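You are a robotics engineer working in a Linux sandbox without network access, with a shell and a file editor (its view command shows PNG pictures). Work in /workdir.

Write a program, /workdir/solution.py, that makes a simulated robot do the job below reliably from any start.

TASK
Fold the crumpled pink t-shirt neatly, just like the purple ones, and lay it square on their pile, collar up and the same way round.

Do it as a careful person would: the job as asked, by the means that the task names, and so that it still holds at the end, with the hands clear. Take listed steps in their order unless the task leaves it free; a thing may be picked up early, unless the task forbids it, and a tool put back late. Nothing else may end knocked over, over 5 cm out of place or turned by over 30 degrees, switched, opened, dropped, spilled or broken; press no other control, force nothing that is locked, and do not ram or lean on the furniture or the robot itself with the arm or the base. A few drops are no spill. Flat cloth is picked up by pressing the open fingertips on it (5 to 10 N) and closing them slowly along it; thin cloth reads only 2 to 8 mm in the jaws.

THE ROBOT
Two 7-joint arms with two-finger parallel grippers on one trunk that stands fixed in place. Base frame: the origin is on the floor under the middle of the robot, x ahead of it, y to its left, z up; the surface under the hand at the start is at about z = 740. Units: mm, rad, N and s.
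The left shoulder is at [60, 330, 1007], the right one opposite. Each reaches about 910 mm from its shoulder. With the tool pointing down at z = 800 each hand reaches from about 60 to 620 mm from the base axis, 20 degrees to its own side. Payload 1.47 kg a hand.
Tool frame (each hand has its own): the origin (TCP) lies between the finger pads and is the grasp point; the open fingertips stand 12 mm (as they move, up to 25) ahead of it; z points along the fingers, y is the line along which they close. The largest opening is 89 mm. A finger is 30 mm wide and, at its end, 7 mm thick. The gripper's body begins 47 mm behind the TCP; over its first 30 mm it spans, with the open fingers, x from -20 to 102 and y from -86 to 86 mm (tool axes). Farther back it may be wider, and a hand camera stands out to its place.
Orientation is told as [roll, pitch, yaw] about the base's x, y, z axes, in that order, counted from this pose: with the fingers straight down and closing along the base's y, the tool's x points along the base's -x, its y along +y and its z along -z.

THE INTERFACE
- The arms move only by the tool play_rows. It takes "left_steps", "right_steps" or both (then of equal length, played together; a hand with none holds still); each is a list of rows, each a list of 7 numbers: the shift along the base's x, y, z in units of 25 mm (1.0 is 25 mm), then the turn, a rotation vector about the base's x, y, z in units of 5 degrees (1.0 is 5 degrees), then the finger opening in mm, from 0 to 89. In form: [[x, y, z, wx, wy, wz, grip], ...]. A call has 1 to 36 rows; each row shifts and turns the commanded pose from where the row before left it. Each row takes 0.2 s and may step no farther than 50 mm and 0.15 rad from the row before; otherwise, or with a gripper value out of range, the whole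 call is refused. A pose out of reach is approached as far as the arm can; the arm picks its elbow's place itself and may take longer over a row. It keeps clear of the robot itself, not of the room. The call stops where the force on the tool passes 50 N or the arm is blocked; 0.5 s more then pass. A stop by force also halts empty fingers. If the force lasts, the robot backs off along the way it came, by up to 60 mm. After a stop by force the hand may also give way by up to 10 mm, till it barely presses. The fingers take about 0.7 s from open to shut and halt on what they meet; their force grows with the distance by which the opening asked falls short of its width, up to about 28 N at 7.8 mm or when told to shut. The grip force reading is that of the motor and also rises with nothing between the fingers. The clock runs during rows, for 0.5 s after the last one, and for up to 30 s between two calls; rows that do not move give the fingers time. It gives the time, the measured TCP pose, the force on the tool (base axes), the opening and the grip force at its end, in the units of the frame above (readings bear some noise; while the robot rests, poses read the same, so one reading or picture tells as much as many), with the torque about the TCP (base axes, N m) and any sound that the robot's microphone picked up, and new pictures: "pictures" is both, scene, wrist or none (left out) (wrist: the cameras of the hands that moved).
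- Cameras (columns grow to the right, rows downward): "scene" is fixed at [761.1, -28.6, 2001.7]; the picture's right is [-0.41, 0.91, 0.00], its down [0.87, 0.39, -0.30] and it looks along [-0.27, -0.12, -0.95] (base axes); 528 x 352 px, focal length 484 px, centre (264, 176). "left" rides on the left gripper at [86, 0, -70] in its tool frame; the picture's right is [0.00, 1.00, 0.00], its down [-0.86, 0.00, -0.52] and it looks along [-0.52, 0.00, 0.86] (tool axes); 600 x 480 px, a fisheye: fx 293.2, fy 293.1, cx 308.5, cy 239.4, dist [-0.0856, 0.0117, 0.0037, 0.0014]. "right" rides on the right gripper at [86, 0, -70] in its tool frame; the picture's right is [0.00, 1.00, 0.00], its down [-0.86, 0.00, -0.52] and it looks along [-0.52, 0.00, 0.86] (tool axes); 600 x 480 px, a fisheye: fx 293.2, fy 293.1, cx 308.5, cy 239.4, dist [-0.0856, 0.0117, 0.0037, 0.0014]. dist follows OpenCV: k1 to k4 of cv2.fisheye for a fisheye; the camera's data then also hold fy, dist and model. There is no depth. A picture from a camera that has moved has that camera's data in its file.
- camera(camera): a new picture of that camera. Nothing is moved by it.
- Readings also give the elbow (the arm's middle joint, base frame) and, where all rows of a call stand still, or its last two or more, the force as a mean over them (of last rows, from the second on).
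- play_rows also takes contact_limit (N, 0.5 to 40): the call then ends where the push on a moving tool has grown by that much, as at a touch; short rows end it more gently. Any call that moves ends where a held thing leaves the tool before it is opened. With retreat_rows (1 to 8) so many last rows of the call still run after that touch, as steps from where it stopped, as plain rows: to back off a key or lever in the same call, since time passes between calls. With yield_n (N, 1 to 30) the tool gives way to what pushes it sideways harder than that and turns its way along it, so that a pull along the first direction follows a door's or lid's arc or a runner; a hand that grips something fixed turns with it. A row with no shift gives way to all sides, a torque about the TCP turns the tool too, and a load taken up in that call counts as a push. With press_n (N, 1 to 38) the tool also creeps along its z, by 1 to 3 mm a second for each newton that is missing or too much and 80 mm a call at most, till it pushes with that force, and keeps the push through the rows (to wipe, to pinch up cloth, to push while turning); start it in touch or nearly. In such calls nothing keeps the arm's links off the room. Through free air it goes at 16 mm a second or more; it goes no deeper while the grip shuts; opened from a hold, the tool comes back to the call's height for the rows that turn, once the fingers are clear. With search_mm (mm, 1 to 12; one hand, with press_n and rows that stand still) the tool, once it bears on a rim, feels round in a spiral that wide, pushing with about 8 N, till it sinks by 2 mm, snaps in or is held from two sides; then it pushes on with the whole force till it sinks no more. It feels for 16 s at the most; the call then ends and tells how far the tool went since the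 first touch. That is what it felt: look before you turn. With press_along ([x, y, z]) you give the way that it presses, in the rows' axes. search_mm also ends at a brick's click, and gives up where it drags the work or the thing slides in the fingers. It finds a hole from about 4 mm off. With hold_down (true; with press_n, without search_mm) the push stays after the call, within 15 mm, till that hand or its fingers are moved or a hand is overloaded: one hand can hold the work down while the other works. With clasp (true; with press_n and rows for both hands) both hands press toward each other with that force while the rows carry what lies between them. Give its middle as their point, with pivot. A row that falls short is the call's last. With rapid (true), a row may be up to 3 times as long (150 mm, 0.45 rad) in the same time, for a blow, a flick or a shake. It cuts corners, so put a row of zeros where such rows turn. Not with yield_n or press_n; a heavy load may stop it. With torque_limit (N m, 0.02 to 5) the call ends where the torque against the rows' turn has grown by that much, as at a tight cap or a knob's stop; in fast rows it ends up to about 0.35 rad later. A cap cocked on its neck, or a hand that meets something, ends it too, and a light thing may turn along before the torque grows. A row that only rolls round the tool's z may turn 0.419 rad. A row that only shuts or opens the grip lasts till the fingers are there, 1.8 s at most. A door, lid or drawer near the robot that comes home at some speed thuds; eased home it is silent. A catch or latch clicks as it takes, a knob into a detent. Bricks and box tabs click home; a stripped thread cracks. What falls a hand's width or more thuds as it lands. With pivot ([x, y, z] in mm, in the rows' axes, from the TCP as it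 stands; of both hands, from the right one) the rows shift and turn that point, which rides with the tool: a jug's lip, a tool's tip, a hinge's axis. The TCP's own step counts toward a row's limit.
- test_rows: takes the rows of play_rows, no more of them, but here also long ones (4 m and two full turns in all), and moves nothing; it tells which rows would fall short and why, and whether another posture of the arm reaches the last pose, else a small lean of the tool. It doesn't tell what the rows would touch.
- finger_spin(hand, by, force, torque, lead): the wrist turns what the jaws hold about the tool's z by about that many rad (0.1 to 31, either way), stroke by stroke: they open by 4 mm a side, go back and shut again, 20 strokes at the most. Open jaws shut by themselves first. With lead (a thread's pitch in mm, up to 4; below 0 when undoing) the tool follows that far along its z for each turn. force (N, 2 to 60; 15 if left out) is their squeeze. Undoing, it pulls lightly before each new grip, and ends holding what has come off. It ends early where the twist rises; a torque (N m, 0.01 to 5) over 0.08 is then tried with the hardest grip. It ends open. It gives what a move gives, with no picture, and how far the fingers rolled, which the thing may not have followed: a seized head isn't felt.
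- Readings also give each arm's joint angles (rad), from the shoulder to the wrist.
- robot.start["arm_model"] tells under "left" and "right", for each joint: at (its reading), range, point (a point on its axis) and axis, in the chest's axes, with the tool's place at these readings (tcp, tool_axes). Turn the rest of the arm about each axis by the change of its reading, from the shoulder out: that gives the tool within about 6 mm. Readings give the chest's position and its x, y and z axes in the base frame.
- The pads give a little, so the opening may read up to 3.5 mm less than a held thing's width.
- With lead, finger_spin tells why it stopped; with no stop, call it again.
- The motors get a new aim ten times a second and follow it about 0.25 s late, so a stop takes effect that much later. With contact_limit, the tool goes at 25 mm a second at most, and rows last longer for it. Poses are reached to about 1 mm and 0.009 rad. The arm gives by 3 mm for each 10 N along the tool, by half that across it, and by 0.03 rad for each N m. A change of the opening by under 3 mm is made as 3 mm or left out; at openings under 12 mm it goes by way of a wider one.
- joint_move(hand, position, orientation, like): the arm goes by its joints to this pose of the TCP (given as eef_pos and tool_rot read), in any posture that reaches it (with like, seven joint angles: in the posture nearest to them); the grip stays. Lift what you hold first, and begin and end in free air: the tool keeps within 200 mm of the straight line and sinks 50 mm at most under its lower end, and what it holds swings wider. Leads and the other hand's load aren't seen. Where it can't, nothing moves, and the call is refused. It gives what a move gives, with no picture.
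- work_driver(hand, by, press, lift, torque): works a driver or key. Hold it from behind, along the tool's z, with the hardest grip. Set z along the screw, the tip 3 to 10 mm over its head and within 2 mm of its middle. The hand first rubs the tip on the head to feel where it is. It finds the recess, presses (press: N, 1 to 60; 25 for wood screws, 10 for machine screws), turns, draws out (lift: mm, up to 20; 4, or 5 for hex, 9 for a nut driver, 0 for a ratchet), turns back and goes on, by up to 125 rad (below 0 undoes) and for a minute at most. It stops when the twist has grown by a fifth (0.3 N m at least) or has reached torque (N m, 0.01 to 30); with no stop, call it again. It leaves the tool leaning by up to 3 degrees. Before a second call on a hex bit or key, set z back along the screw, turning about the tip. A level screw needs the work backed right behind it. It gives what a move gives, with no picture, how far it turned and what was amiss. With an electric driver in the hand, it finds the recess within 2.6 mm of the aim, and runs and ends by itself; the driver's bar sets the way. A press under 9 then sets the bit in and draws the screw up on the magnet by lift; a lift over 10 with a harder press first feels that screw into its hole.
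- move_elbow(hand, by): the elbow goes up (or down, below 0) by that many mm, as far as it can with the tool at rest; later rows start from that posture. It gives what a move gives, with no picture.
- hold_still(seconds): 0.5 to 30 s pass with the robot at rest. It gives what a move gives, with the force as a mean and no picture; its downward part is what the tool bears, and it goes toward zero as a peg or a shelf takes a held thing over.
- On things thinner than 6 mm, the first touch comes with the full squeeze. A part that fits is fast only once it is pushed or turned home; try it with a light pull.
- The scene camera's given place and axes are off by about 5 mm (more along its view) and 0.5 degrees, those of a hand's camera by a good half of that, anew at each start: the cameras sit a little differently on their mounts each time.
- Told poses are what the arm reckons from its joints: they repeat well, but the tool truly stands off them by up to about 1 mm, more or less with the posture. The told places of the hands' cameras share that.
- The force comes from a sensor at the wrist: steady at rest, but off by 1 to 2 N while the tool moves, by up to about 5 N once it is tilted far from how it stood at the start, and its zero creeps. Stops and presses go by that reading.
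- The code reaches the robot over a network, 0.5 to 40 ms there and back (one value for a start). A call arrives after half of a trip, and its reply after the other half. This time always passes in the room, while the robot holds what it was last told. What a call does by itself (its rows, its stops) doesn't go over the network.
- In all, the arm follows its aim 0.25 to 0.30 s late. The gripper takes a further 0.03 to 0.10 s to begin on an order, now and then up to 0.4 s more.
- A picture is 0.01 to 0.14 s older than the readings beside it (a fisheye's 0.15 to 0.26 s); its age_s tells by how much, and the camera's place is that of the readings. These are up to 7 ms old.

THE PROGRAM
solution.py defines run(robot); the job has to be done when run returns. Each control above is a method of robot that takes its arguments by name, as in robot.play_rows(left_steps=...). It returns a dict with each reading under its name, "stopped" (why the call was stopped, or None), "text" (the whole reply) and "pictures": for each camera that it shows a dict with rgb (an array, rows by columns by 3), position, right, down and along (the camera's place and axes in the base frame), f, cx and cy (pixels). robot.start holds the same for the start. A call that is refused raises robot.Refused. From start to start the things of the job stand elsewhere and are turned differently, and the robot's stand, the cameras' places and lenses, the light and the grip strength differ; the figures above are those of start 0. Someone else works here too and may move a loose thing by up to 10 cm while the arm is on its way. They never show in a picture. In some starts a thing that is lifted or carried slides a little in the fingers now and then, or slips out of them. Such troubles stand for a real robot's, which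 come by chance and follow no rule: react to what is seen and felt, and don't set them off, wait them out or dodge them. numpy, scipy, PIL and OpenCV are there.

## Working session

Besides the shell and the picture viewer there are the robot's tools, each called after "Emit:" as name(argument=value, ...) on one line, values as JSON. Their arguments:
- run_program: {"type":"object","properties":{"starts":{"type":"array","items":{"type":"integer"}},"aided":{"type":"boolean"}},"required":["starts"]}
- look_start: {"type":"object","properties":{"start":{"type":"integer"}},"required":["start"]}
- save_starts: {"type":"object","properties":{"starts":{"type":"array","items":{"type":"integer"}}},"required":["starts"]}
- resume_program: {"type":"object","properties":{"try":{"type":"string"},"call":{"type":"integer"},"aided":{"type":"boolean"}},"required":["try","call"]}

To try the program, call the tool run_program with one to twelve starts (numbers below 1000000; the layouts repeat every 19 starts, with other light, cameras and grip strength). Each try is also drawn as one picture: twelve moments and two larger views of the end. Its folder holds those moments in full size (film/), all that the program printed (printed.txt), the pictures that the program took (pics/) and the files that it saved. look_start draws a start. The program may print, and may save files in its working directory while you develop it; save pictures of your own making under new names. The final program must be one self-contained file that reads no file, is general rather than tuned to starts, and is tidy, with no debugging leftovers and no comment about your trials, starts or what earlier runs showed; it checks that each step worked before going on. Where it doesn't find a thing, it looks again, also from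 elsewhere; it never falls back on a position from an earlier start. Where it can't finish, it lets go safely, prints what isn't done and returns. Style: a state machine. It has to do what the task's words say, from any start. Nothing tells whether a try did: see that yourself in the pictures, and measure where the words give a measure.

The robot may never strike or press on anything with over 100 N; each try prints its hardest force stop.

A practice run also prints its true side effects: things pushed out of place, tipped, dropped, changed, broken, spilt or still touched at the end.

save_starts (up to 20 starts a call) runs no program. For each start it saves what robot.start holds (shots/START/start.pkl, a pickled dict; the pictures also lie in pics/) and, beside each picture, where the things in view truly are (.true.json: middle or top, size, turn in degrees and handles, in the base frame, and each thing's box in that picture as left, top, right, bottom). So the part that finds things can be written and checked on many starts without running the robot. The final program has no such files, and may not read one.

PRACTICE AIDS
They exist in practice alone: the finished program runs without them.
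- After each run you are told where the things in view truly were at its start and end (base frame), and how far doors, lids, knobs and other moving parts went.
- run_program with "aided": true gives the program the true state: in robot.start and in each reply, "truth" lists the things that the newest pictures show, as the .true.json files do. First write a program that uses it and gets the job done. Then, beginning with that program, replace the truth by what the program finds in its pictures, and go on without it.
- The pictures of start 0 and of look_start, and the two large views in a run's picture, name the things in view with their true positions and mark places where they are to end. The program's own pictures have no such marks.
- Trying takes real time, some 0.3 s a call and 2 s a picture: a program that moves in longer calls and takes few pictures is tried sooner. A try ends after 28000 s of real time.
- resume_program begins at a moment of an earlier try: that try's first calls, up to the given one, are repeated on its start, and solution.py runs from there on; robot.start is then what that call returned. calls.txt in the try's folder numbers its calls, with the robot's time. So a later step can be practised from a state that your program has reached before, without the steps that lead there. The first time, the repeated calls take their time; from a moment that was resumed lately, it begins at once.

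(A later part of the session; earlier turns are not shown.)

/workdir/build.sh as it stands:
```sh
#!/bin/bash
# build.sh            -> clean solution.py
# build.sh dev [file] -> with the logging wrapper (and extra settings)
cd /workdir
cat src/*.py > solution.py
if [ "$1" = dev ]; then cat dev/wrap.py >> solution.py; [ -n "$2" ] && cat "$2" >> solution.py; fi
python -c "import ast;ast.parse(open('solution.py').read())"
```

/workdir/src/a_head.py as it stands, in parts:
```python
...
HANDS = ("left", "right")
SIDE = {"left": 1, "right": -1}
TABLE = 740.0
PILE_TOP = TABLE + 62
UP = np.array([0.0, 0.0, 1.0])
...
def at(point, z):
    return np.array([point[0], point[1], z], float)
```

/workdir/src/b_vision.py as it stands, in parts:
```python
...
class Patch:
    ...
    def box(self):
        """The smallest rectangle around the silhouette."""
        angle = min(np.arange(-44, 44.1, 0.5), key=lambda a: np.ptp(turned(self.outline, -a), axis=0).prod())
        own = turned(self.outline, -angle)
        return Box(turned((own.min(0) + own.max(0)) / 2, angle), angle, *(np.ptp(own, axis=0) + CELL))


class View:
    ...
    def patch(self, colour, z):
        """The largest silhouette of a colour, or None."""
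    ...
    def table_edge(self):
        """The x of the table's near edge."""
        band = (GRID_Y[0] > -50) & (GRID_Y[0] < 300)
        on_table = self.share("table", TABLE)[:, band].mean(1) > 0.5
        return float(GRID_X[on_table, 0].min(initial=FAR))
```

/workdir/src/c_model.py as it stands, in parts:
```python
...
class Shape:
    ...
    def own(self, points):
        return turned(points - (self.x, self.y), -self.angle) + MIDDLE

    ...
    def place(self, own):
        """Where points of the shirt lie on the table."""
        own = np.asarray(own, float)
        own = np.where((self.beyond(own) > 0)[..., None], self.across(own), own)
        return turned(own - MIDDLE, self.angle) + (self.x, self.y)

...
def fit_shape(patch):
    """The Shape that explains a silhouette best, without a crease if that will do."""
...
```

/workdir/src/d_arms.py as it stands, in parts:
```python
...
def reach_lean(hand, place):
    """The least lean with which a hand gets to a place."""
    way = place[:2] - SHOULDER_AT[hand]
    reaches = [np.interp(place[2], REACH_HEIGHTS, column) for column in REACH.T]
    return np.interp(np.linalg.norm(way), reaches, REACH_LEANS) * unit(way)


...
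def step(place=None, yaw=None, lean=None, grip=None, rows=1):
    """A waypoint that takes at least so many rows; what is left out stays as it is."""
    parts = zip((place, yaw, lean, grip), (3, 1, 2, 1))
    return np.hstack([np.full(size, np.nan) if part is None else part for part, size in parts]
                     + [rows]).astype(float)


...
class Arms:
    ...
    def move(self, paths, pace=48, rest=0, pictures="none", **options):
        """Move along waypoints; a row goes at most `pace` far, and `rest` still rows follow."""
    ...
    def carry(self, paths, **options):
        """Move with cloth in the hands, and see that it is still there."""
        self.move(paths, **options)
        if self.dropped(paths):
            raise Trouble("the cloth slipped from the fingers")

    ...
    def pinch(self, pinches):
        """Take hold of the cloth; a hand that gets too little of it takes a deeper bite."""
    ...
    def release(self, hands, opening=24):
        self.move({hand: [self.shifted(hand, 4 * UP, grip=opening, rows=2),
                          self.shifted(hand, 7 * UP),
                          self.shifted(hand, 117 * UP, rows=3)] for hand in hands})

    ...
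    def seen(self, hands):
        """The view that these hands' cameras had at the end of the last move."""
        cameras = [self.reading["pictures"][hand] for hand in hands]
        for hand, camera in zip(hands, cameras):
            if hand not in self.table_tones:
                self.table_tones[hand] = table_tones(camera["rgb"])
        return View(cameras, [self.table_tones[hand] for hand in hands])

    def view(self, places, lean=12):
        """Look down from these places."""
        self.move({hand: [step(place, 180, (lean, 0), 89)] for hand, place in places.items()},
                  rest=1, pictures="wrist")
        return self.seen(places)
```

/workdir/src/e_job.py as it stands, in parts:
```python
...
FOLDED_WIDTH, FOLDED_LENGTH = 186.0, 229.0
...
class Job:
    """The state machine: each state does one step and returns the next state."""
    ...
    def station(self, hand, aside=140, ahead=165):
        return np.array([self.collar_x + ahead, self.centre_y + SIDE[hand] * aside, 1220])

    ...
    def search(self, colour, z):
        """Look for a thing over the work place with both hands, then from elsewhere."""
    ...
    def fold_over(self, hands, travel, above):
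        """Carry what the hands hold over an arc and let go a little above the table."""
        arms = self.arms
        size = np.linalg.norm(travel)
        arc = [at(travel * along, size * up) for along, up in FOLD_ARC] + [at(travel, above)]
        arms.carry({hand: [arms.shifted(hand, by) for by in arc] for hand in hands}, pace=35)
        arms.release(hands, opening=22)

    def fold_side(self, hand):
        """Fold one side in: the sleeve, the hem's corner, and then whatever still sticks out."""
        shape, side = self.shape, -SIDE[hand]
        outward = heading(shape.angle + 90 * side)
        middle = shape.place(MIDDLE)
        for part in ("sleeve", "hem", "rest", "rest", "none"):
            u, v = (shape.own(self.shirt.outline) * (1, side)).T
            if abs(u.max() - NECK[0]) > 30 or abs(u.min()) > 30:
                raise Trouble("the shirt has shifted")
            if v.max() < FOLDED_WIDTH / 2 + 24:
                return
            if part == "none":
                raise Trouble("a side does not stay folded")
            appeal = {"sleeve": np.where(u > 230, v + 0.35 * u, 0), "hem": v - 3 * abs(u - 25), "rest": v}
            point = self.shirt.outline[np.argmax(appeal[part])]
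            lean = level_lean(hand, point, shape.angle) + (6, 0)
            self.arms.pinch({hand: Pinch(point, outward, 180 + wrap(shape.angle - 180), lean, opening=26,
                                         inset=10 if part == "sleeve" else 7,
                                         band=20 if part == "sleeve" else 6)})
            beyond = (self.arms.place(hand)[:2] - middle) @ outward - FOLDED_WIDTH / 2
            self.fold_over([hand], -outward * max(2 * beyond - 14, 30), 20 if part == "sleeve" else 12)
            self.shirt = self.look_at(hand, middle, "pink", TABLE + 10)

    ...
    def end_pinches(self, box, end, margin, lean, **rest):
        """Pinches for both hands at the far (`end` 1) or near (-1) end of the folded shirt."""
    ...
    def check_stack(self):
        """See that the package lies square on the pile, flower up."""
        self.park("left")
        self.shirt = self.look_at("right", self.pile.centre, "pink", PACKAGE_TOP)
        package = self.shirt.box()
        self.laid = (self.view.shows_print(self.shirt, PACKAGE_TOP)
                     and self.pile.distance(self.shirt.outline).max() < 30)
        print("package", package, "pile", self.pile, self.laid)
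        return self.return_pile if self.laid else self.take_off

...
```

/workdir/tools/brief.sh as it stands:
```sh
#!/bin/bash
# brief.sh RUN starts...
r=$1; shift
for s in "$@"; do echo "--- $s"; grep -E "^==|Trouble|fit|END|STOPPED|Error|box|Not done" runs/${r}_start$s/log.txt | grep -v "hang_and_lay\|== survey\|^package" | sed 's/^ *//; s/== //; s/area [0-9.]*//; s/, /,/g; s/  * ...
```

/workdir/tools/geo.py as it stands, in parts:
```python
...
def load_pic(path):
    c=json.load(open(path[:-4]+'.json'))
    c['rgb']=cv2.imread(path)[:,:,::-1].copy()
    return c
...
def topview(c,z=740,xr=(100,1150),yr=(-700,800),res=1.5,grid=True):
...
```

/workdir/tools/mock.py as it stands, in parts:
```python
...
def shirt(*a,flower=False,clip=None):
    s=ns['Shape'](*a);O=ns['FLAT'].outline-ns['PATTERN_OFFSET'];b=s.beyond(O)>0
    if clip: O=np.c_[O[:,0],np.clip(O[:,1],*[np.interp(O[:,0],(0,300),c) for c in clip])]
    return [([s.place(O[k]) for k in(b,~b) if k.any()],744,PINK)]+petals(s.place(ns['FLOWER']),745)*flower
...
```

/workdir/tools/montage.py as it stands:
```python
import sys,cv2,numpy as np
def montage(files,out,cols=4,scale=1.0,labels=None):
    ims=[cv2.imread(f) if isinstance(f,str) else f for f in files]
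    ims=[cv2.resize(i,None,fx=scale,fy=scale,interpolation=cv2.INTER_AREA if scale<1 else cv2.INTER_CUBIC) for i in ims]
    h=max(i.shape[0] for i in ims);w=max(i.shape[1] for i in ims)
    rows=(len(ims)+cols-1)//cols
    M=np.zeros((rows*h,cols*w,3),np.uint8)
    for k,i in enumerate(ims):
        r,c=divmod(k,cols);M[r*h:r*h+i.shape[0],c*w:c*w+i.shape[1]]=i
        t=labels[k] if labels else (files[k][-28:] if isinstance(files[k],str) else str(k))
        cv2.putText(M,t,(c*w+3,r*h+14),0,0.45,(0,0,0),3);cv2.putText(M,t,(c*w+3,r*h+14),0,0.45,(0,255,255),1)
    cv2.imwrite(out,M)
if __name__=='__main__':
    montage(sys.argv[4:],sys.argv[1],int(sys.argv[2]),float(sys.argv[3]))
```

View /workdir/view/m.png

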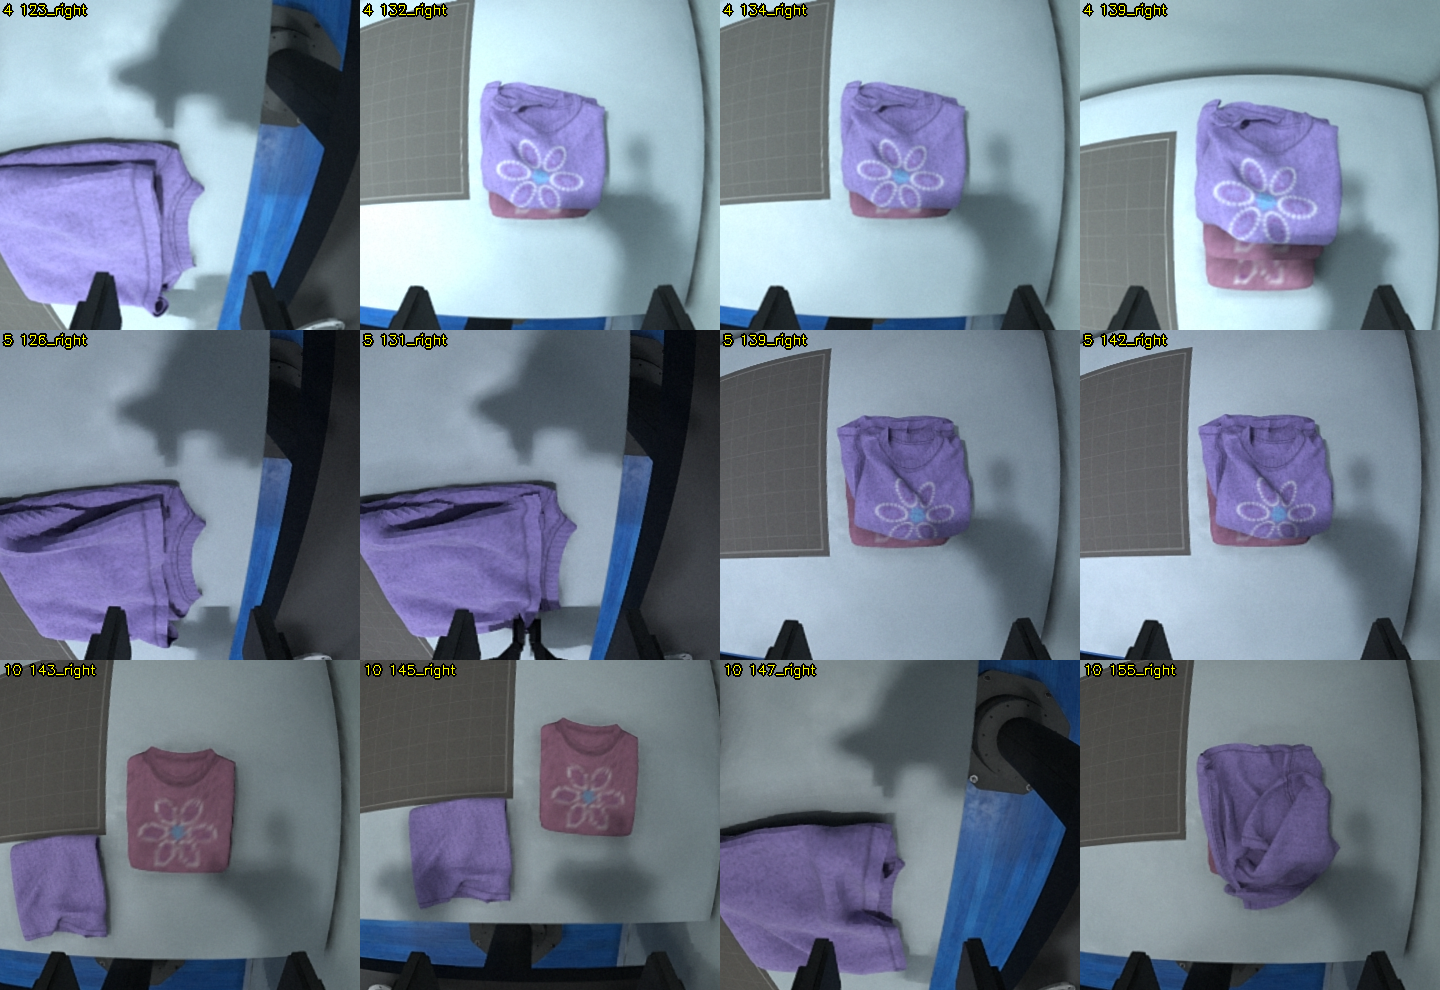

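```bash
cd /workdir; head -c 300 dev/e{10,11,12,13,14,15,16,17}.py | cut -c1-200; cat > tools/stages.py <<'E'
"""stages.py RUN starts first_state [n]: top views of the overhead looks from a state on"""
import sys,glob,os,re,json; sys.path.insert(0,'/workdir/tools')
import geo,numpy as np,cv2
from montage import montage
run=sys.argv[1];starts=sys.argv[2].split(',');skip=int(sys.argv[3]);n=int(sys.argv[4])
xr=eval(os.environ.get('XR','(220,800)'));yr=eval(os.environ.get('YR','(-230,300)'));res=float(os.environ.get('RES',2));z=float(os.environ.get('Z',750))
ims=[];lab=[]
for s in starts:
    r=glob.glob(f'/workdir/runs/{run}_start{s}*')[0] if not os.path.isdir(f'/workdir/runs/{run}_start{s}') else f'/workdir/runs/{run}_start{s}'
    row=[];seen=set()
    for f in sorted(glob.glob(r+'/pics/*.png')):
        if 'scene' in f: continue
        c=geo.load_pic(f);k=int(os.path.basename(f)[:3])
        if k>=skip and c['position'][2]>1100 and k not in seen:
            seen.add(k);row.append((f'{s} {k}',geo.topview(c,z=z,xr=xr,yr=yr,res=res,grid=True)))
    row=row[:n] if n>0 else row[n:]
    row+=[('',np.zeros((8,8,3),np.uint8))]*(abs(n)-len(row))
    ims+=[i for _,i in row];lab+=[l for l,_ in row]
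montage(ims,'/workdir/view/m.png',int(os.environ.get('COLS',abs(n))),1,lab)
E
python tools/stages.py 022 4,5,14 60 6; for s in 4 5 10 14; do grep -n "" runs/022_start$s/calls.txt | sed -n '1,3p'; done
```

```text
==> dev/e10.py <==
def relay(g,end,ndir,L,T=0.8,relax=4,twist=0,shake=False):
    pl,pr=g.pos('left')[:2],g.pos('right')[:2];D=np.linalg.norm(pl-pr);a0=ang(pl-pr);m0=(pl+pr)/2
    n=dirv(ndir);a1=ang(np.array([-n[1],n[0]])*np.sign(n[0]));y0=dict(g.yaw);end=np.array(end,float)
    def at(m,z,a,D,tw=0):
        return {
==> dev/e11.py <==
def run(robot):
    g=Rig(robot)
    hem,u,v,H,_,N=geom(g)
    for s,far,near in ((1,'left','right'),(-1,'right','left')):
        m=mask(g);p=pts(m);U=(p-hem)@u;V=(p-hem)@v*s
        k=U>200;vt=V[k].max();ut=U[k&(V>vt-14)].mean()
        a=rim(m,hem+u*20+v*s*60,v*s);va=(a-hem)@v*s
        print('si
==> dev/e12.py <==
Z=np.array([0,0,1.])
def run(robot):
    g=Rig(robot)
    hem=np.array([777.,10]);u=np.array([-1.,0]);v=np.array([0,1.]);s=-1;h='right';vf=92
    g.r=robot.start;m=mask(g);p=pts(m);U=(p-hem)@u;V=(p-hem)@v*s
    k=U>200;vt=V[k].max();ut=U[k&(V>vt-14)].mean()
    b=hem+u*ut+v*s*(vt-10);db=2*(vt-22-vf)
==> dev/e13.py <==
Z=np.array([0,0,1.])
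def tip(p,yaw,t,d,g=None,n=1):
    s=S(p,yaw,t*dirv(d),g,n);s[:3]-=25*rot_of(s)[:,2];return s
def run(robot):
    g=Rig(robot);h='right';m=mask(g);p=pts(m);y=np.mean(np.percentile(p[:,1],[2,98]));x0=np.percentile(p[:,0],0.2)
    a=rim(m,(500,y),np.array([1.,0]));print('fold',a,x
==> dev/e14.py <==
Z=np.array([0,0,1.])
def tip(p,yaw,t,d,g=None,n=1):
    s=S(p,yaw,t*dirv(d),g,n);s[:3]-=25*rot_of(s)[:,2];return s
def pile(g):
    for t in g.r['truth']:
        if 'purple' in t['name']: print('   P',t['centre'],t['yaw'],t['tilt'],t['foot_top_z'])
def run(robot):
    g=Rig(robot);h='right';Y=-194

==> dev/e15.py <==
def run(robot):
    g=Rig(robot);u=np.array([-1.,0]);m=mask(g)
    p=pts(m);top=p[:,0].min();k=p[:,0]>700;yl,yr=np.percentile(p[k,1],[99,1]);print('strip',top,yl,yr)
    A={h:rim(m,(700,y),-u)+u*8 for h,y in (('left',yl-26),('right',yr+26))}
    pinch3(g,{'left':(A['left'],270,(7,-18)),'right':(A['r
==> dev/e16.py <==
def run(robot):
    g=Rig(robot);u=np.array([-1.,0]);m=mask(g)
    h='right';Y=-194;kw=dict(press_n=9,press_along=[0,0,-1],pictures='wrist')
    g.go(right=[S((760,Y,960),180,(55,0),70),S((895,Y,845),180,(55,0),70),S((895,Y,828),180,(55,0),70)])
    g.go(right=[G(70,5)],**kw);pile(g)
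    g.go(right=
==> dev/e17.py <==
def run(robot):
    g=Rig(robot);h='right';c=np.array([526.,-242]);home=np.array([948.,-197])
    x=c[0]-114-45
    g.go(left=[S((450,200,1150),180,(12,0))],right=[S((x+10,c[1],960),180,(20,0),89)])
    g.go(right=[S((x,c[1],800),180,(35,0),89),S((x,c[1],768),180,(35,0),89)],pictures='both');pile(g)
1:1 5.2 s play_rows
2:2 8.3 s joint_move
3:3 10.1 s play_rows
1:1 5.2 s play_rows
2:2 8.4 s joint_move
3:3 10.1 s play_rows
1:1 5.2 s play_rows
2:2 8.6 s joint_move
3:3 10.3 s play_rows
1:1 5.2 s play_rows
2:2 8.4 s joint_move
3:3 10.1 s play_rows
```

View /workdir/view/m.png

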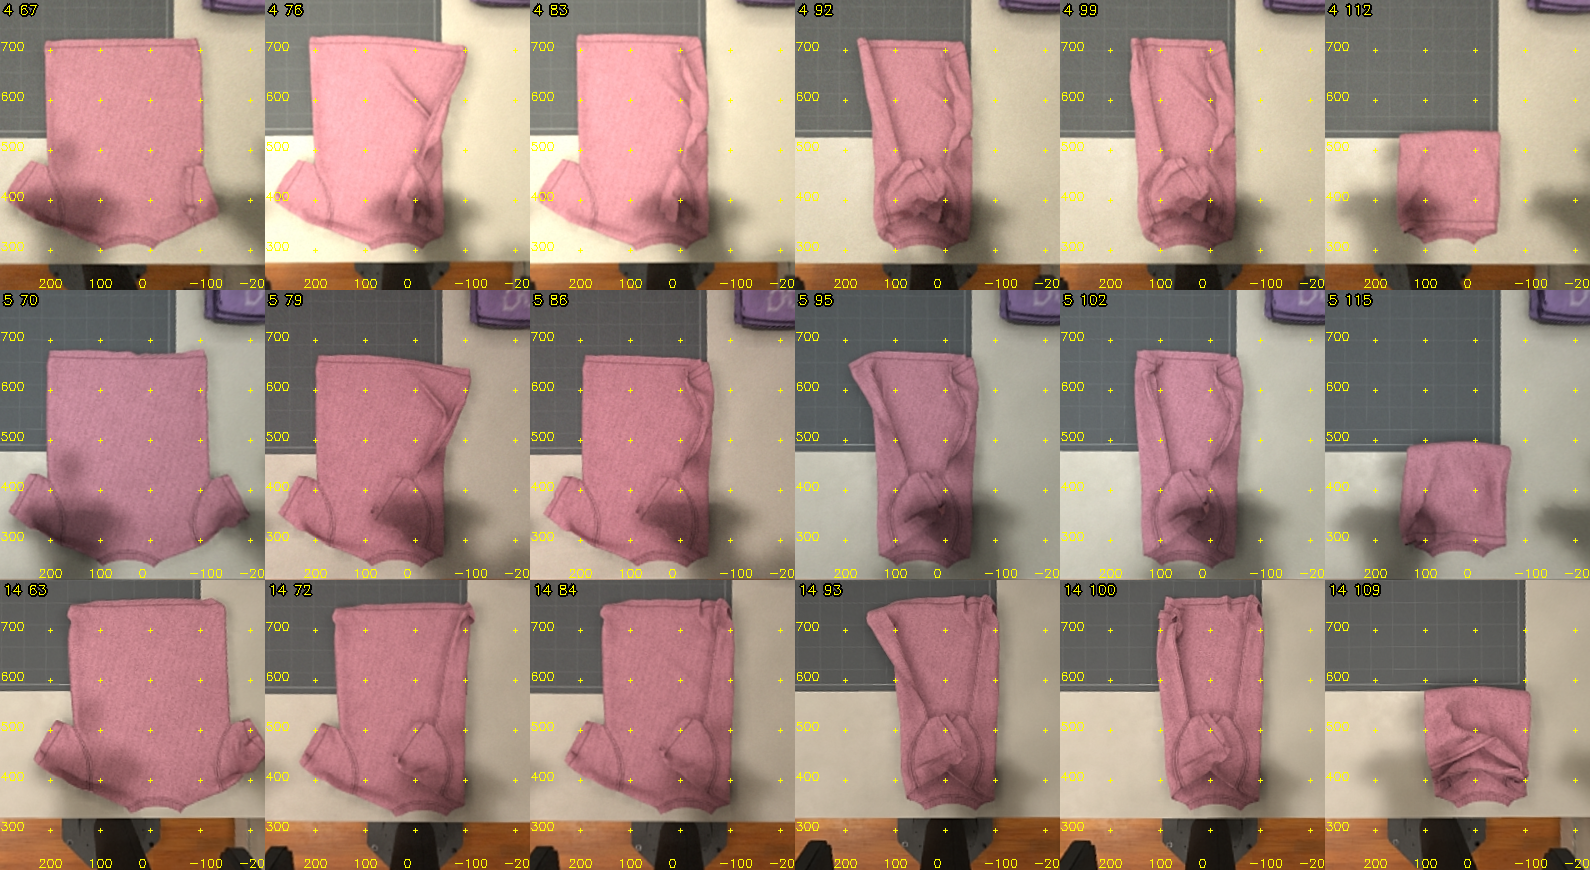

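```bash
cd /workdir; wc -l runs/022_start4/calls.txt; tail -3 runs/022_start4/calls.txt; for s in 0 4 5 6 7 10 14 16; do echo "--- $s"; grep -B4 -m1 "== fold_right_side" runs/022_start$s/log.txt | grep -E "^#|fit" | cut -c1-100; grep END runs/022_start$s/log.txt; grep -m1 "   P " runs/022_start$s/log.txt; done; nproc; free -g
```

```text
109 runs/022_start4/calls.txt
107 259.9 s play_rows
108 261.8 s play_rows
109 264.1 s play_rows
--- 0
#48 t=120.4 n=9 dt=2.4 real=6 PIC L[458,186,1220,180,12,0] F[-0.3,0.3,0.0] w88.4 e[45,341,1304] q[0.
   fit [509.0, 41.9, 180.4, 0.0, 400.0, 1.9, 10.1, 8.7] area 143452.0
END t 222.2 real 1394 edge 270.0 collar 293.0 cy 47.0
    P [([891.0, -143.0, 792.0], -90.0), ([897.0, -149.0, 771.0], -89.0), ([900.0, -145.0, 750.0], -91.0)]
--- 4
#49 t=121.5 n=9 dt=2.4 real=5 PIC L[461,183,1220,180,12,0] F[-0.2,0.0,-0.3] w88.8 e[46,339,1304] q[0
   fit [514.5, 48.6, 181.9, 0.0, 400.0, 3.7, 8.1, 65.1] area 137804.0
END t 264.1 real 1613 edge 270.0 collar 295.0 cy 44.0
    P [([891.0, -194.0, 792.0], -90.0), ([897.0, -200.0, 771.0], -89.0), ([900.0, -196.0, 750.0], -91.0)]
--- 5
#52 t=126.1 n=9 dt=2.3 real=4 PIC L[411,180,1220,180,12,0] F[-0.2,0.3,0.4] w88.9 e[-2,333,1298] q[0.
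   fit [458.3, 42.5, 180.2, 0.0, 400.0, 2.3, 8.0, 13.1] area 143248.0
END t 259.5 real 1629 edge 218.0 collar 245.0 cy 40.0
    P [([841.0, -193.0, 792.0], -90.0), ([847.0, -199.0, 771.0], -89.0), ([850.0, -195.0, 750.0], -91.0)]
--- 6
#75 t=188.2 n=9 dt=2.3 real=5 PIC L[462,186,1221,180,12,0] F[0.4,0.5,-0.3] w88.8 e[48,341,1304] q[0.
   fit [505.0, 37.5, 179.1, 0.0, 400.0, 3.7, 13.6, 22.2] area 140788.0
END t 297.9 real 1908 edge 270.0 collar 297.0 cy 47.0
    P [([891.0, -144.0, 792.0], -90.0), ([897.0, -150.0, 771.0], -89.0), ([900.0, -146.0, 750.0], -91.0)]
--- 7
#92 t=213.1 n=9 dt=2.3 real=6 PIC L[463,187,1220,180,12,0] F[-0.6,-0.5,0.1] w88.8 e[43,331,1304] q[0
   fit [506.4, 43.1, 178.6, 0.0, 400.0, 4.6, 17.2, 49.4] area 136156.0
END t 271.6 real 1756 edge 272.0 collar 297.0 cy 47.0
    P [([891.0, -143.0, 792.0], -90.0), ([897.0, -149.0, 771.0], -89.0), ([900.0, -145.0, 750.0], -91.0)]
--- 10
#65 t=160.0 n=10 dt=2.6 real=7 PIC L[496,178,1221,180,12,0] F[-0.1,0.3,-0.4] w88.9 e[79,326,1304] q[
   fit [542.3, 42.8, 181.2, 0.0, 400.0, 3.6, 11.1, 46.1] area 141108.0
END t 298.8 real 1796 edge 316.0 collar 331.0 cy 38.0
    P [([941.0, -194.0, 792.0], -90.0), ([947.0, -200.0, 771.0], -89.0), ([950.0, -196.0, 750.0], -91.0)]
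--- 14
#47 t=115.2 n=9 dt=2.4 real=6 PIC L[498,137,1221,180,12,0] F[0.5,-0.2,-0.2] w88.8 e[95,311,1302] q[0
   fit [544.6, -0.2, 182.1, 0.0, 400.0, 1.9, 12.9, 12.9] area 142756.0
END t 242.0 real 1583 edge 318.0 collar 333.0 cy -3.0
    P [([941.0, -244.0, 792.0], -90.0), ([947.0, -250.0, 771.0], -89.0), ([950.0, -246.0, 750.0], -91.0)]
--- 16
#85 t=214.0 n=9 dt=3.2 real=7 PIC L[414,137,1221,180,12,0] F[0.1,0.2,0.3] w88.8 e[27,343,1303] q[0.5
   fit [462.9, 2.8, 180.7, 0.0, 400.0, 1.9, 9.2, 11.6] area 142500.0
END t 296.0 real 1879 edge 224.0 collar 249.0 cy -3.0
    P [([841.0, -293.0, 792.0], -90.0), ([847.0, -299.0, 771.0], -89.0), ([850.0, -295.0, 750.0], -91.0)]
2
               total        used        free      shared  buff/cache   available
Mem:               3           0           3           0           0           3
Swap:              0           0           0
```

```bash
cd /workdir; python - <<'E'
import re
p='src/e_job.py';s=open(p).read()
s=s.replace("if v.max() < FOLDED_WIDTH / 2 + 24:","if v.max() < FOLDED_WIDTH / 2 + 15:")
s=s.replace("self.fold_over([hand], -outward * max(2 * beyond - 14, 30), 20 if part == \"sleeve\" else 12)","self.fold_over([hand], -outward * max(2 * beyond + (-14 if part == \"sleeve\" else 8), 30),\n                           20 if part == \"sleeve\" else 12)")
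open(p,'w').write(s)
E
cat > /tmp/b1.py <<'E'
def setup(job):
    a=job.arms
    job.edge=a.view({h:job.station(h,ahead=110) for h in HANDS}).table_edge()
    v=a.view({h:job.station(h,ahead=260) for h in HANDS},35)
    job.pile=v.patch("purple",PILE_TOP-10).box()
    job.shirt=job.search('pink',TABLE+5);job.shape=fit_shape(job.shirt)
    job.collar_x=job.shape.x-215;job.centre_y=job.shape.y
    job.dock=np.array([590,job.centre_y-210])
def FIRST(job):
    setup(job)
    return job.fold_right_side
def fold_in_half(self): return self.draw_pile
def lay_on_pile(self):
    arms,pile=self.arms,self.pile
    self.shirt=self.search("pink",TABLE+10);strip=self.shirt.box()
    arms.move({hand:[step(self.station(hand,170,100)-200*UP,180+90*side,(0,0))] for hand,side in SIDE.items()})
    arms.pinch(self.end_pinches(strip,-1,17,(0,15),inset=9,opening=32,force=8,level=TABLE+6,thickness=2.5))
    held={hand:strip.own(arms.place(hand)[:2]) for hand in HANDS}
    def paths(box,stations):
        out={}
        for hand,side in SIDE.items():
            out[hand]=[]
            for along,z in stations:
                p=at(box.place(along,held[hand][1]),z);l=reach_lean(hand,p)
                if -side*l[1]<15: l=np.array([l[0],-15*side])
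                out[hand].append(step(p,180+box.angle+90*side,l))
        return out
    s=held['left'][0];near=-FOLDED_LENGTH/2
    arms.carry(paths(strip,[(s+15,820),(s+80,950),(s+170,1080),(s+240,1170),(s+260,1215)]),pace=35,rest=2,pictures='both')
    arms.carry(paths(pile,[(near+195,1215)]),pace=25,rest=3,pictures='both')
    arms.carry(paths(pile,[(near+180,1180),(near+110,1110),(near-10,1000)]),pace=25,rest=1,pictures='both')
    arms.carry(paths(pile,[(near+30,985),(near+120,920),(near+190,850)]),pace=25,pictures='both')
    arms.release(HANDS,opening=26)
    return self.check_stack
Job.fold_in_half=fold_in_half;Job.lay_on_pile=lay_on_pile
STOP_AT=('return_pile','take_off','let_go')
E
./build.sh dev /tmp/b1.py
```

```text
(no output)
```

Emit:
resume_program(try="022_start14", call=47, aided=true)

```text
start 14: the program ran to its end; ended at 245 s after 59 calls; force stops 0; side effects: tee pile was pushed out of place; picture: runs/023_start14/film.png
truly, at the start (base frame, mm): pink t-shirt middle [671.0, -324.0, 772.0], its own corners (two of the hem, then the upper outer ends) [[665.0, -374.0, 741.0], [654.0, -309.0, 741.0], [638.0, -244.0, 741.0], [721.0, -380.0, 741.0]], the middle of its top edge [660.0, -282.0, 779.0], 18% lying open
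truly, at the end (base frame, mm): pink t-shirt middle [631.0, -209.0, 817.0], its own corners (two of the hem, then the upper outer ends) [[746.0, -186.0, 788.0], [734.0, -238.0, 771.0], [618.0, -171.0, 827.0], [616.0, -228.0, 807.0]], the middle of its top edge [662.0, -217.0, 829.0], 24% lying open; folded purple t-shirt middle [596.0, -210.0, 792.0], turned -88.0 degrees; folded purple t-shirt middle [602.0, -214.0, 771.0], turned -87.0 degrees; folded purple t-shirt middle [607.0, -210.0, 750.0], turned -89.0 degrees
```

```bash
cd /workdir; tools/brief.sh 023 14; sed -n '/== lay_on_pile/,$p' runs/023_start14/log.txt | cut -c1-300 | grep -v "^    P"; python tools/stages.py 023 14 0 -10; ls runs/023_start14/pics | grep png | tr '\n' ' '
```

```text
--- 14
box [ 933. -240.] 0.0 228 190 fill 0.92|fit [542.6,-1.2,182.2,0.0,400.0,1.9,13.5,12.6] |fold_right_side|fold_left_side|fold_in_half|draw_pile|box [ 936. -242.] 0.0 218 182 fill 0.92|box [ 590.7 -208.3] 2.5 217 185 fill 0.9|lay_on_pile|box [555. 0.] 0.0 428 206 fill 0.89|check_stack|box [ 635.3 -211.4] 2.0 190 182 fill 0.86|take_off|END t 245.4 real 605 edge 316.0 collar 327.56188063592253 cy -1.2476174892235388|

== lay_on_pile
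#40 t=203.7 n=5 dt=1.8 real=4 PIC L[492,139,1220,180,12,0] F[0.3,0.3,-0.1] w88.8 e[88,315,1303] q[0.4,-0.1,0.1,1.4,-0.1,1.6,0.5] R[492,-141,1220,180,12,0] F[0.5,-0.3,-0.1] w88.8 e[65,-205,1277] q[1.9,0.5,-2.0,1.4,0.4,1.7,0.1]
    T [[718, 50, 756], [760, -70, 751], [451, 37, 752], [454, -32, 768]] neck [347.0, -12.0, 742.0] open 0.54 top 775.0 corners [[361, 84, 745], [359, -100, 750], [760, -70, 751], [767, 78, 754]]
   box [555.   0.] 0.0 428 206 fill 0.89
#41 t=206.8 n=12 dt=3.1 real=4  L[428,169,1019,270,0,0] F[0.0,0.1,-0.2] w88.8 e[33,328,1303] q[0.2,-0.3,0.2,2.2,0.0,1.2,1.9] R[428,-171,1020,90,0,0] F[0.5,0.0,0.4] w88.8 e[17,-96,1186] q[1.9,1.0,-2.1,2.1,0.8,1.7,1.3]
#42 t=208.3 n=5 dt=1.5 real=4 PIC L[359,103,899,270,0,-15] F[-0.2,0.1,0.1] w31.6 e[18,337,1302] q[0.4,-0.3,0.2,2.6,0.4,0.7,1.8] R[354,-115,897,90,0,15] F[0.7,0.2,-0.1] w32.0 e[-64,-104,1155] q[2.3,1.1,-2.0,2.5,1.2,1.5,1.2]
    T [[718, 50, 756], [760, -70, 751], [451, 37, 752], [454, -32, 768]] neck [347.0, -12.0, 742.0] open 0.54 top 775.0 corners [[361, 84, 745], [359, -100, 750], [760, -70, 751], [767, 78, 754]]
   border [359.  71.] out -180 along 7.6 shift [-7.6 -1.9]
   border [354. -83.] out -180 along 8.5 shift [-8.5  3.5]
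#43 t=209.6 n=3 dt=1.3 real=3  L[361,69,777,270,0,-15] F[-0.2,-0.4,0.0] w31.6 e[128,283,1293] q[0.4,0.1,0.2,2.6,0.6,0.3,1.7] R[354,-79,776,90,0,15] F[0.6,0.1,-0.7] w32.0 e[-47,-81,1129] q[2.2,1.1,-1.5,2.5,1.6,1.3,1.2]
#44 t=211.4 n=4 dt=1.8 real=14  L[364,69,771,270,0,-16] F[-0.1,0.8,10.1] w2.0 e[134,280,1291] q[0.4,0.1,0.3,2.6,0.7,0.3,1.6] R[357,-79,771,90,0,15] F[1.2,0.6,8.2] w1.6 e[-46,-79,1127] q[2.2,1.1,-1.5,2.5,1.6,1.3,1.2]
#45 t=213.1 n=6 dt=1.7 real=15  L[361,70,883,270,0,-15] F[-0.2,-0.5,0.1] w23.6 e[44,325,1304] q[0.4,-0.2,0.2,2.6,0.4,0.7,1.9] R[355,-79,884,90,0,15] F[0.6,0.4,-0.1] w23.6 e[-68,-104,1153] q[2.3,1.1,-1.9,2.5,1.3,1.5,1.3]
#46 t=214.1 n=2 dt=1.0 real=3 PIC L[358,103,898,270,0,-15] F[-0.2,-0.2,0.0] w41.6 e[18,338,1302] q[0.4,-0.3,0.2,2.6,0.4,0.7,1.8] R[354,-116,897,90,0,15] F[0.9,0.1,0.2] w41.6 e[-65,-108,1161] q[2.3,1.1,-2.0,2.5,1.2,1.5,1.2]
    T [[704, 54, 756], [751, -84, 753], [439, 39, 752], [443, -31, 768]] neck [337.0, -13.0, 742.0] open 0.54 top 773.0 corners [[350, 82, 747], [350, -101, 748], [751, -84, 753], [754, 82, 752]]
   border [359.  71.] out -180 along 19.5 shift [-19.5  -3.5]
   border [354. -83.] out -180 along 16.5 shift [-16.5   3.5]
#47 t=215.3 n=3 dt=1.2 real=3  L[354,66,777,270,0,-15] F[-0.7,-0.4,0.3] w41.6 e[125,283,1294] q[0.5,0.1,0.2,2.6,0.6,0.3,1.7] R[352,-80,777,90,0,15] F[0.4,0.2,0.0] w41.6 e[-49,-84,1134] q[2.2,1.1,-1.6,2.6,1.6,1.3,1.2]
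#48 t=217.1 n=4 dt=1.8 real=13  L[358,66,771,270,1,-15] F[1.0,0.2,10.6] w2.4 e[132,279,1291] q[0.5,0.1,0.3,2.6,0.6,0.3,1.7] R[356,-79,771,90,1,15] F[2.5,0.3,9.5] w2.0 e[-49,-82,1131] q[2.2,1.1,-1.5,2.6,1.6,1.3,1.2]
#49 t=218.9 n=6 dt=1.8 real=10  L[355,68,881,270,0,-15] F[-0.4,-0.2,-0.2] w23.6 e[42,326,1304] q[0.4,-0.2,0.2,2.6,0.4,0.7,1.9] R[352,-80,883,90,0,15] F[0.9,0.9,0.1] w24.4 e[-72,-110,1158] q[2.3,1.1,-1.9,2.5,1.3,1.4,1.3]
#50 t=219.8 n=2 dt=0.9 real=3 PIC L[359,103,898,270,0,-15] F[-0.2,-0.1,-0.2] w51.6 e[19,339,1302] q[0.4,-0.3,0.2,2.6,0.4,0.7,1.8] R[354,-115,898,90,0,15] F[0.8,0.3,0.1] w52.4 e[-64,-112,1167] q[2.3,1.1,-2.0,2.5,1.2,1.5,1.2]
    T [[691, 54, 756], [739, -84, 753], [425, 38, 752], [429, -32, 767]] neck [324.0, -13.0, 742.0] open 0.55 top 772.0 corners [[337, 82, 749], [336, -99, 749], [739, -84, 753], [740, 82, 752]]
   border [359.  71.] out -180 along 31.7 shift [-31.7  -2.7]
   border [354. -83.] out -180 along 30.5 shift [-30.5   3.5]
#51 t=221.1 n=3 dt=1.3 real=4  L[348,68,777,270,-1,-15] F[0.2,-0.3,0.2] w51.6 e[120,284,1295] q[0.5,0.1,0.2,2.6,0.6,0.3,1.7] R[344,-79,776,90,0,15] F[0.4,0.7,0.2] w52.4 e[-56,-89,1139] q[2.2,1.1,-1.6,2.6,1.6,1.3,1.2]
#52 t=223.6 n=4 dt=2.5 real=23  L[351,67,771,270,0,-15] F[0.8,-1.2,8.9] w4.8 e[127,280,1292] q[0.5,0.1,0.2,2.6,0.7,0.3,1.7] R[347,-78,771,90,1,15] F[2.9,0.4,10.5] w6.8 e[-54,-88,1137] q[2.2,1.1,-1.5,2.6,1.6,1.2,1.2]
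#53 t=228.1 n=20 dt=4.5 real=46 PIC L[608,68,1210,270,15,-15] F[0.1,-0.3,-0.5] w4.4 e[181,283,1275] q[0.3,0.3,0.1,1.1,0.1,1.4,2.0] R[608,-79,1210,90,14,15] F[0.9,0.6,-0.4] w4.4 e[183,-177,1231] q[1.2,0.7,-1.6,1.0,1.1,1.8,1.6]
    T [[656, 13, 822], [660, -41, 803], [616, 36, 1125], [656, -32, 1135]] neck [603.0, -12.0, 1179.0] open 0.09 top 1205.0 corners [[611, 82, 1191], [612, -97, 1177], [660, -69, 806], [663, 73, 827]]
#54 t=231.1 n=12 dt=3.0 real=29 PIC L[668,-138,1215,272,38,-29] F[0.5,0.1,-0.6] w4.4 e[217,215,1232] q[0.6,0.5,0.1,1.0,-0.0,0.8,2.3] R[675,-283,1215,92,18,15] F[1.1,0.4,-0.2] w4.4 e[241,-259,1232] q[0.6,0.7,-1.4,0.9,1.1,1.8,1.2]
    T [[714, -206, 839], [720, -232, 809], [684, -168, 1140], [716, -243, 1149]] neck [672.0, -217.0, 1183.0] open 0.09 top 1217.0 corners [[670, -282, 1185], [688, -300, 1188], [749, -150, 854], [673, -130, 1204]]
#55 t=234.5 n=14 dt=3.4 real=36 PIC L[463,-147,1000,273,0,-15] F[-0.4,-0.3,-0.3] w4.0 e[173,227,1262] q[0.7,0.4,0.2,1.5,0.1,1.0,2.4] R[470,-292,1000,93,0,15] F[0.8,0.5,-0.1] w4.4 e[110,-130,1222] q[1.6,0.8,-2.0,2.1,0.9,1.7,0.8]
    T [[746, -185, 789], [736, -239, 772], [489, -179, 911], [520, -241, 927]] neck [455.0, -226.0, 966.0] open 0.34 top 994.0 corners [[461, -133, 980], [469, -310, 967], [729, -279, 794], [717, -119, 794]]
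#56 t=237.5 n=11 dt=3.0 real=44 PIC L[664,-138,850,273,15,-15] F[-0.9,-0.4,0.2] w4.4 e[273,173,1143] q[0.6,0.9,0.0,1.1,0.0,0.7,2.2] R[669,-283,850,93,0,15] F[0.2,0.3,0.7] w4.4 e[280,-181,1141] q[0.8,1.0,-1.2,1.5,1.2,1.5,0.9]
    T [[746, -186, 789], [735, -238, 771], [621, -170, 825], [616, -228, 807]] neck [656.0, -216.0, 827.0] open 0.24 top 853.0 corners [[556, -131, 825], [550, -303, 822], [729, -278, 792], [717, -119, 791]]
#57 t=239.3 n=6 dt=1.8 real=16  L[663,-138,964,273,15,-15] F[0.3,0.1,-1.4] w26.0 e[263,179,1163] q[0.6,0.8,0.0,0.9,0.0,1.0,2.3] R[670,-284,967,93,0,15] F[0.8,0.5,-0.5] w26.4 e[270,-204,1176] q[0.8,0.9,-1.3,1.3,1.1,1.7,1.0]
== check_stack
#58 t=242.2 n=12 dt=2.9 real=6  L[477,309,1222,180,0,0] F[-0.2,0.2,-0.5] w26.0 e[92,330,1303] q[0.1,-0.1,-0.1,1.4,0.0,1.8,0.1]
#59 t=245.4 n=13 dt=3.2 real=5 PIC R[526,-208,1190,180,14,0] F[0.7,-0.2,0.1] w88.8 e[77,-176,1261] q[1.8,0.6,-2.0,1.6,0.6,1.6,-0.2]
    T [[746, -186, 788], [734, -238, 771], [618, -171, 827], [616, -228, 807]] neck [662.0, -217.0, 829.0] open 0.24 top 854.0 corners [[554, -132, 824], [548, -304, 815], [729, -279, 792], [717, -120, 790]]
   box [ 635.3 -211.4] 2.0 190 182 fill 0.86
package Box(centre=array([ 635.28051171, -211.39655123]), angle=np.float64(2.0), length=np.float64(190.21544976262362), width=np.float64(181.8395705540235)) pile Box(centre=array([ 590.66735283, -208.28489272]), angle=np.float64(2.5), length=np.float64(217.2005351898501), width=np.float64(184.865246
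== take_off
dev stop
END t 245.4 real 605 edge 316.0 collar 327.56188063592253 cy -1.2476174892235388
064_left.png 064_right.png 065_left.png 065_right.png 066_left.png 066_right.png 068_left.png 068_right.png 070_right.png 077_right.png 078_right.png 083_right.png 089_right.png 092_left.png 098_left.png 099_left.png 105_left.png 108_right.png 113_right.png 114_left.png 114_right.png 116_left.png 116_right.png 121_left.png 121_right.png 125_left.png 125_right.png 129_left.png 129_right.png 129_scene.png 130_left.png 130_right.png 130_scene.png 131_left.png 131_right.png 131_scene.png 132_left.png 132_right.png 132_scene.png 135_right.png 
```

View /workdir/runs/023_start14/film.png

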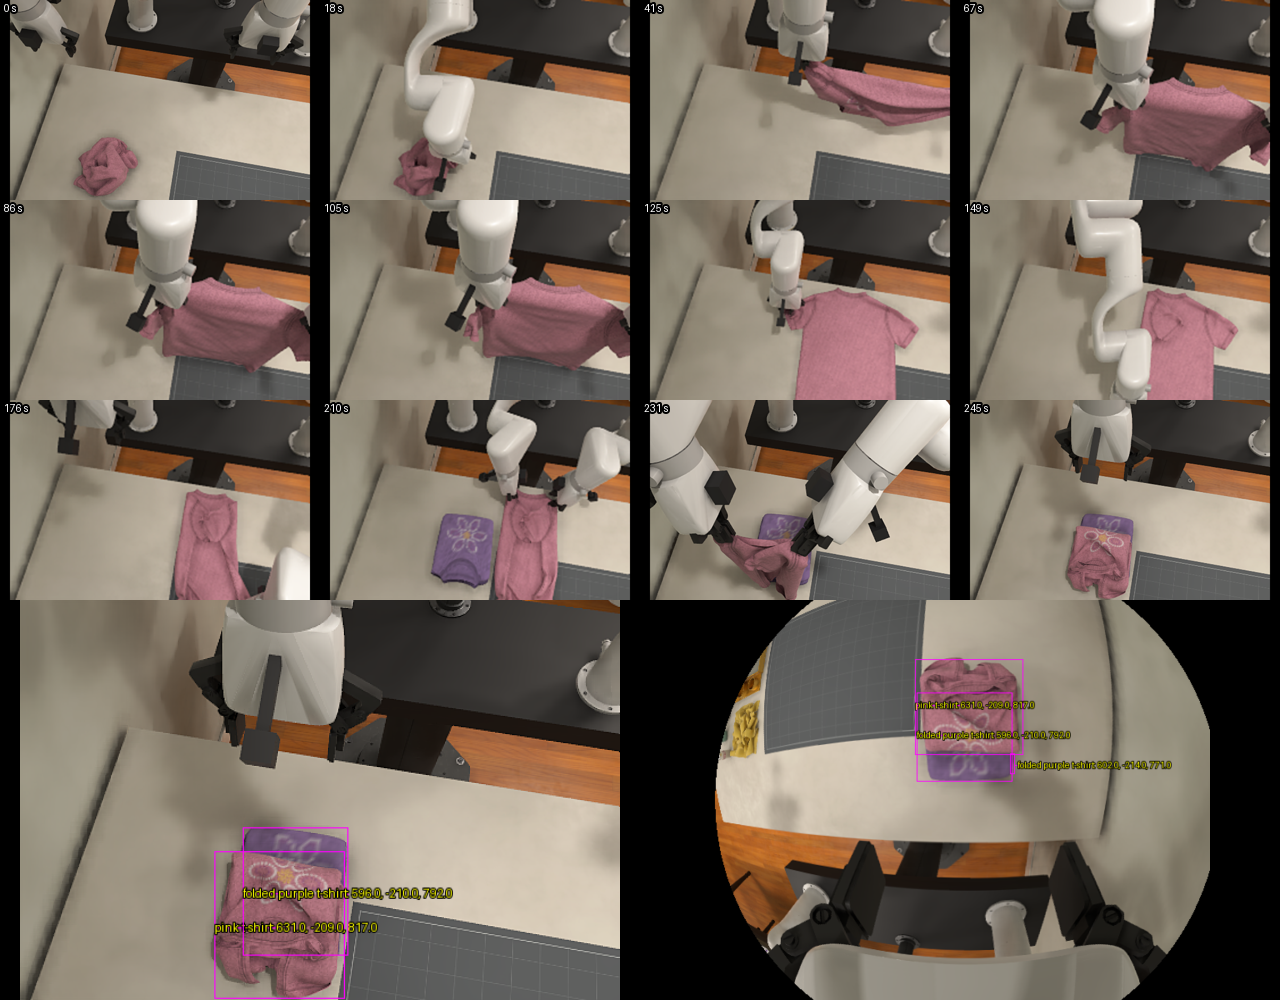

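```bash
cd /workdir; python - <<'E'
import sys;sys.path.insert(0,'tools')
import cv2,glob,numpy as np,geo
from montage import montage
r='runs/023_start14/pics/'
ims=[geo.topview(geo.load_pic(r+f+'.png'),z=750,xr=(300,800),yr=(-180,180),res=1.3,grid=True) for f in ('077_right','083_right','098_left','105_left','114_left')]
ims.append(geo.topview(geo.load_pic(r+'135_right.png'),z=825,xr=(440,790),yr=(-340,-90),res=0.9,grid=True))
ims+=[cv2.imread(r+f+'.png')[30:350,160:440] for f in ('116_left','125_left')]
ims+=[cv2.resize(cv2.imread(r+f+'_scene.png')[170:352,130:330],None,fx=1.4,fy=1.4) for f in ('129','130','131','132')]
montage(ims,'view/m.png',6,1)
E
```

```text
(no output)
```

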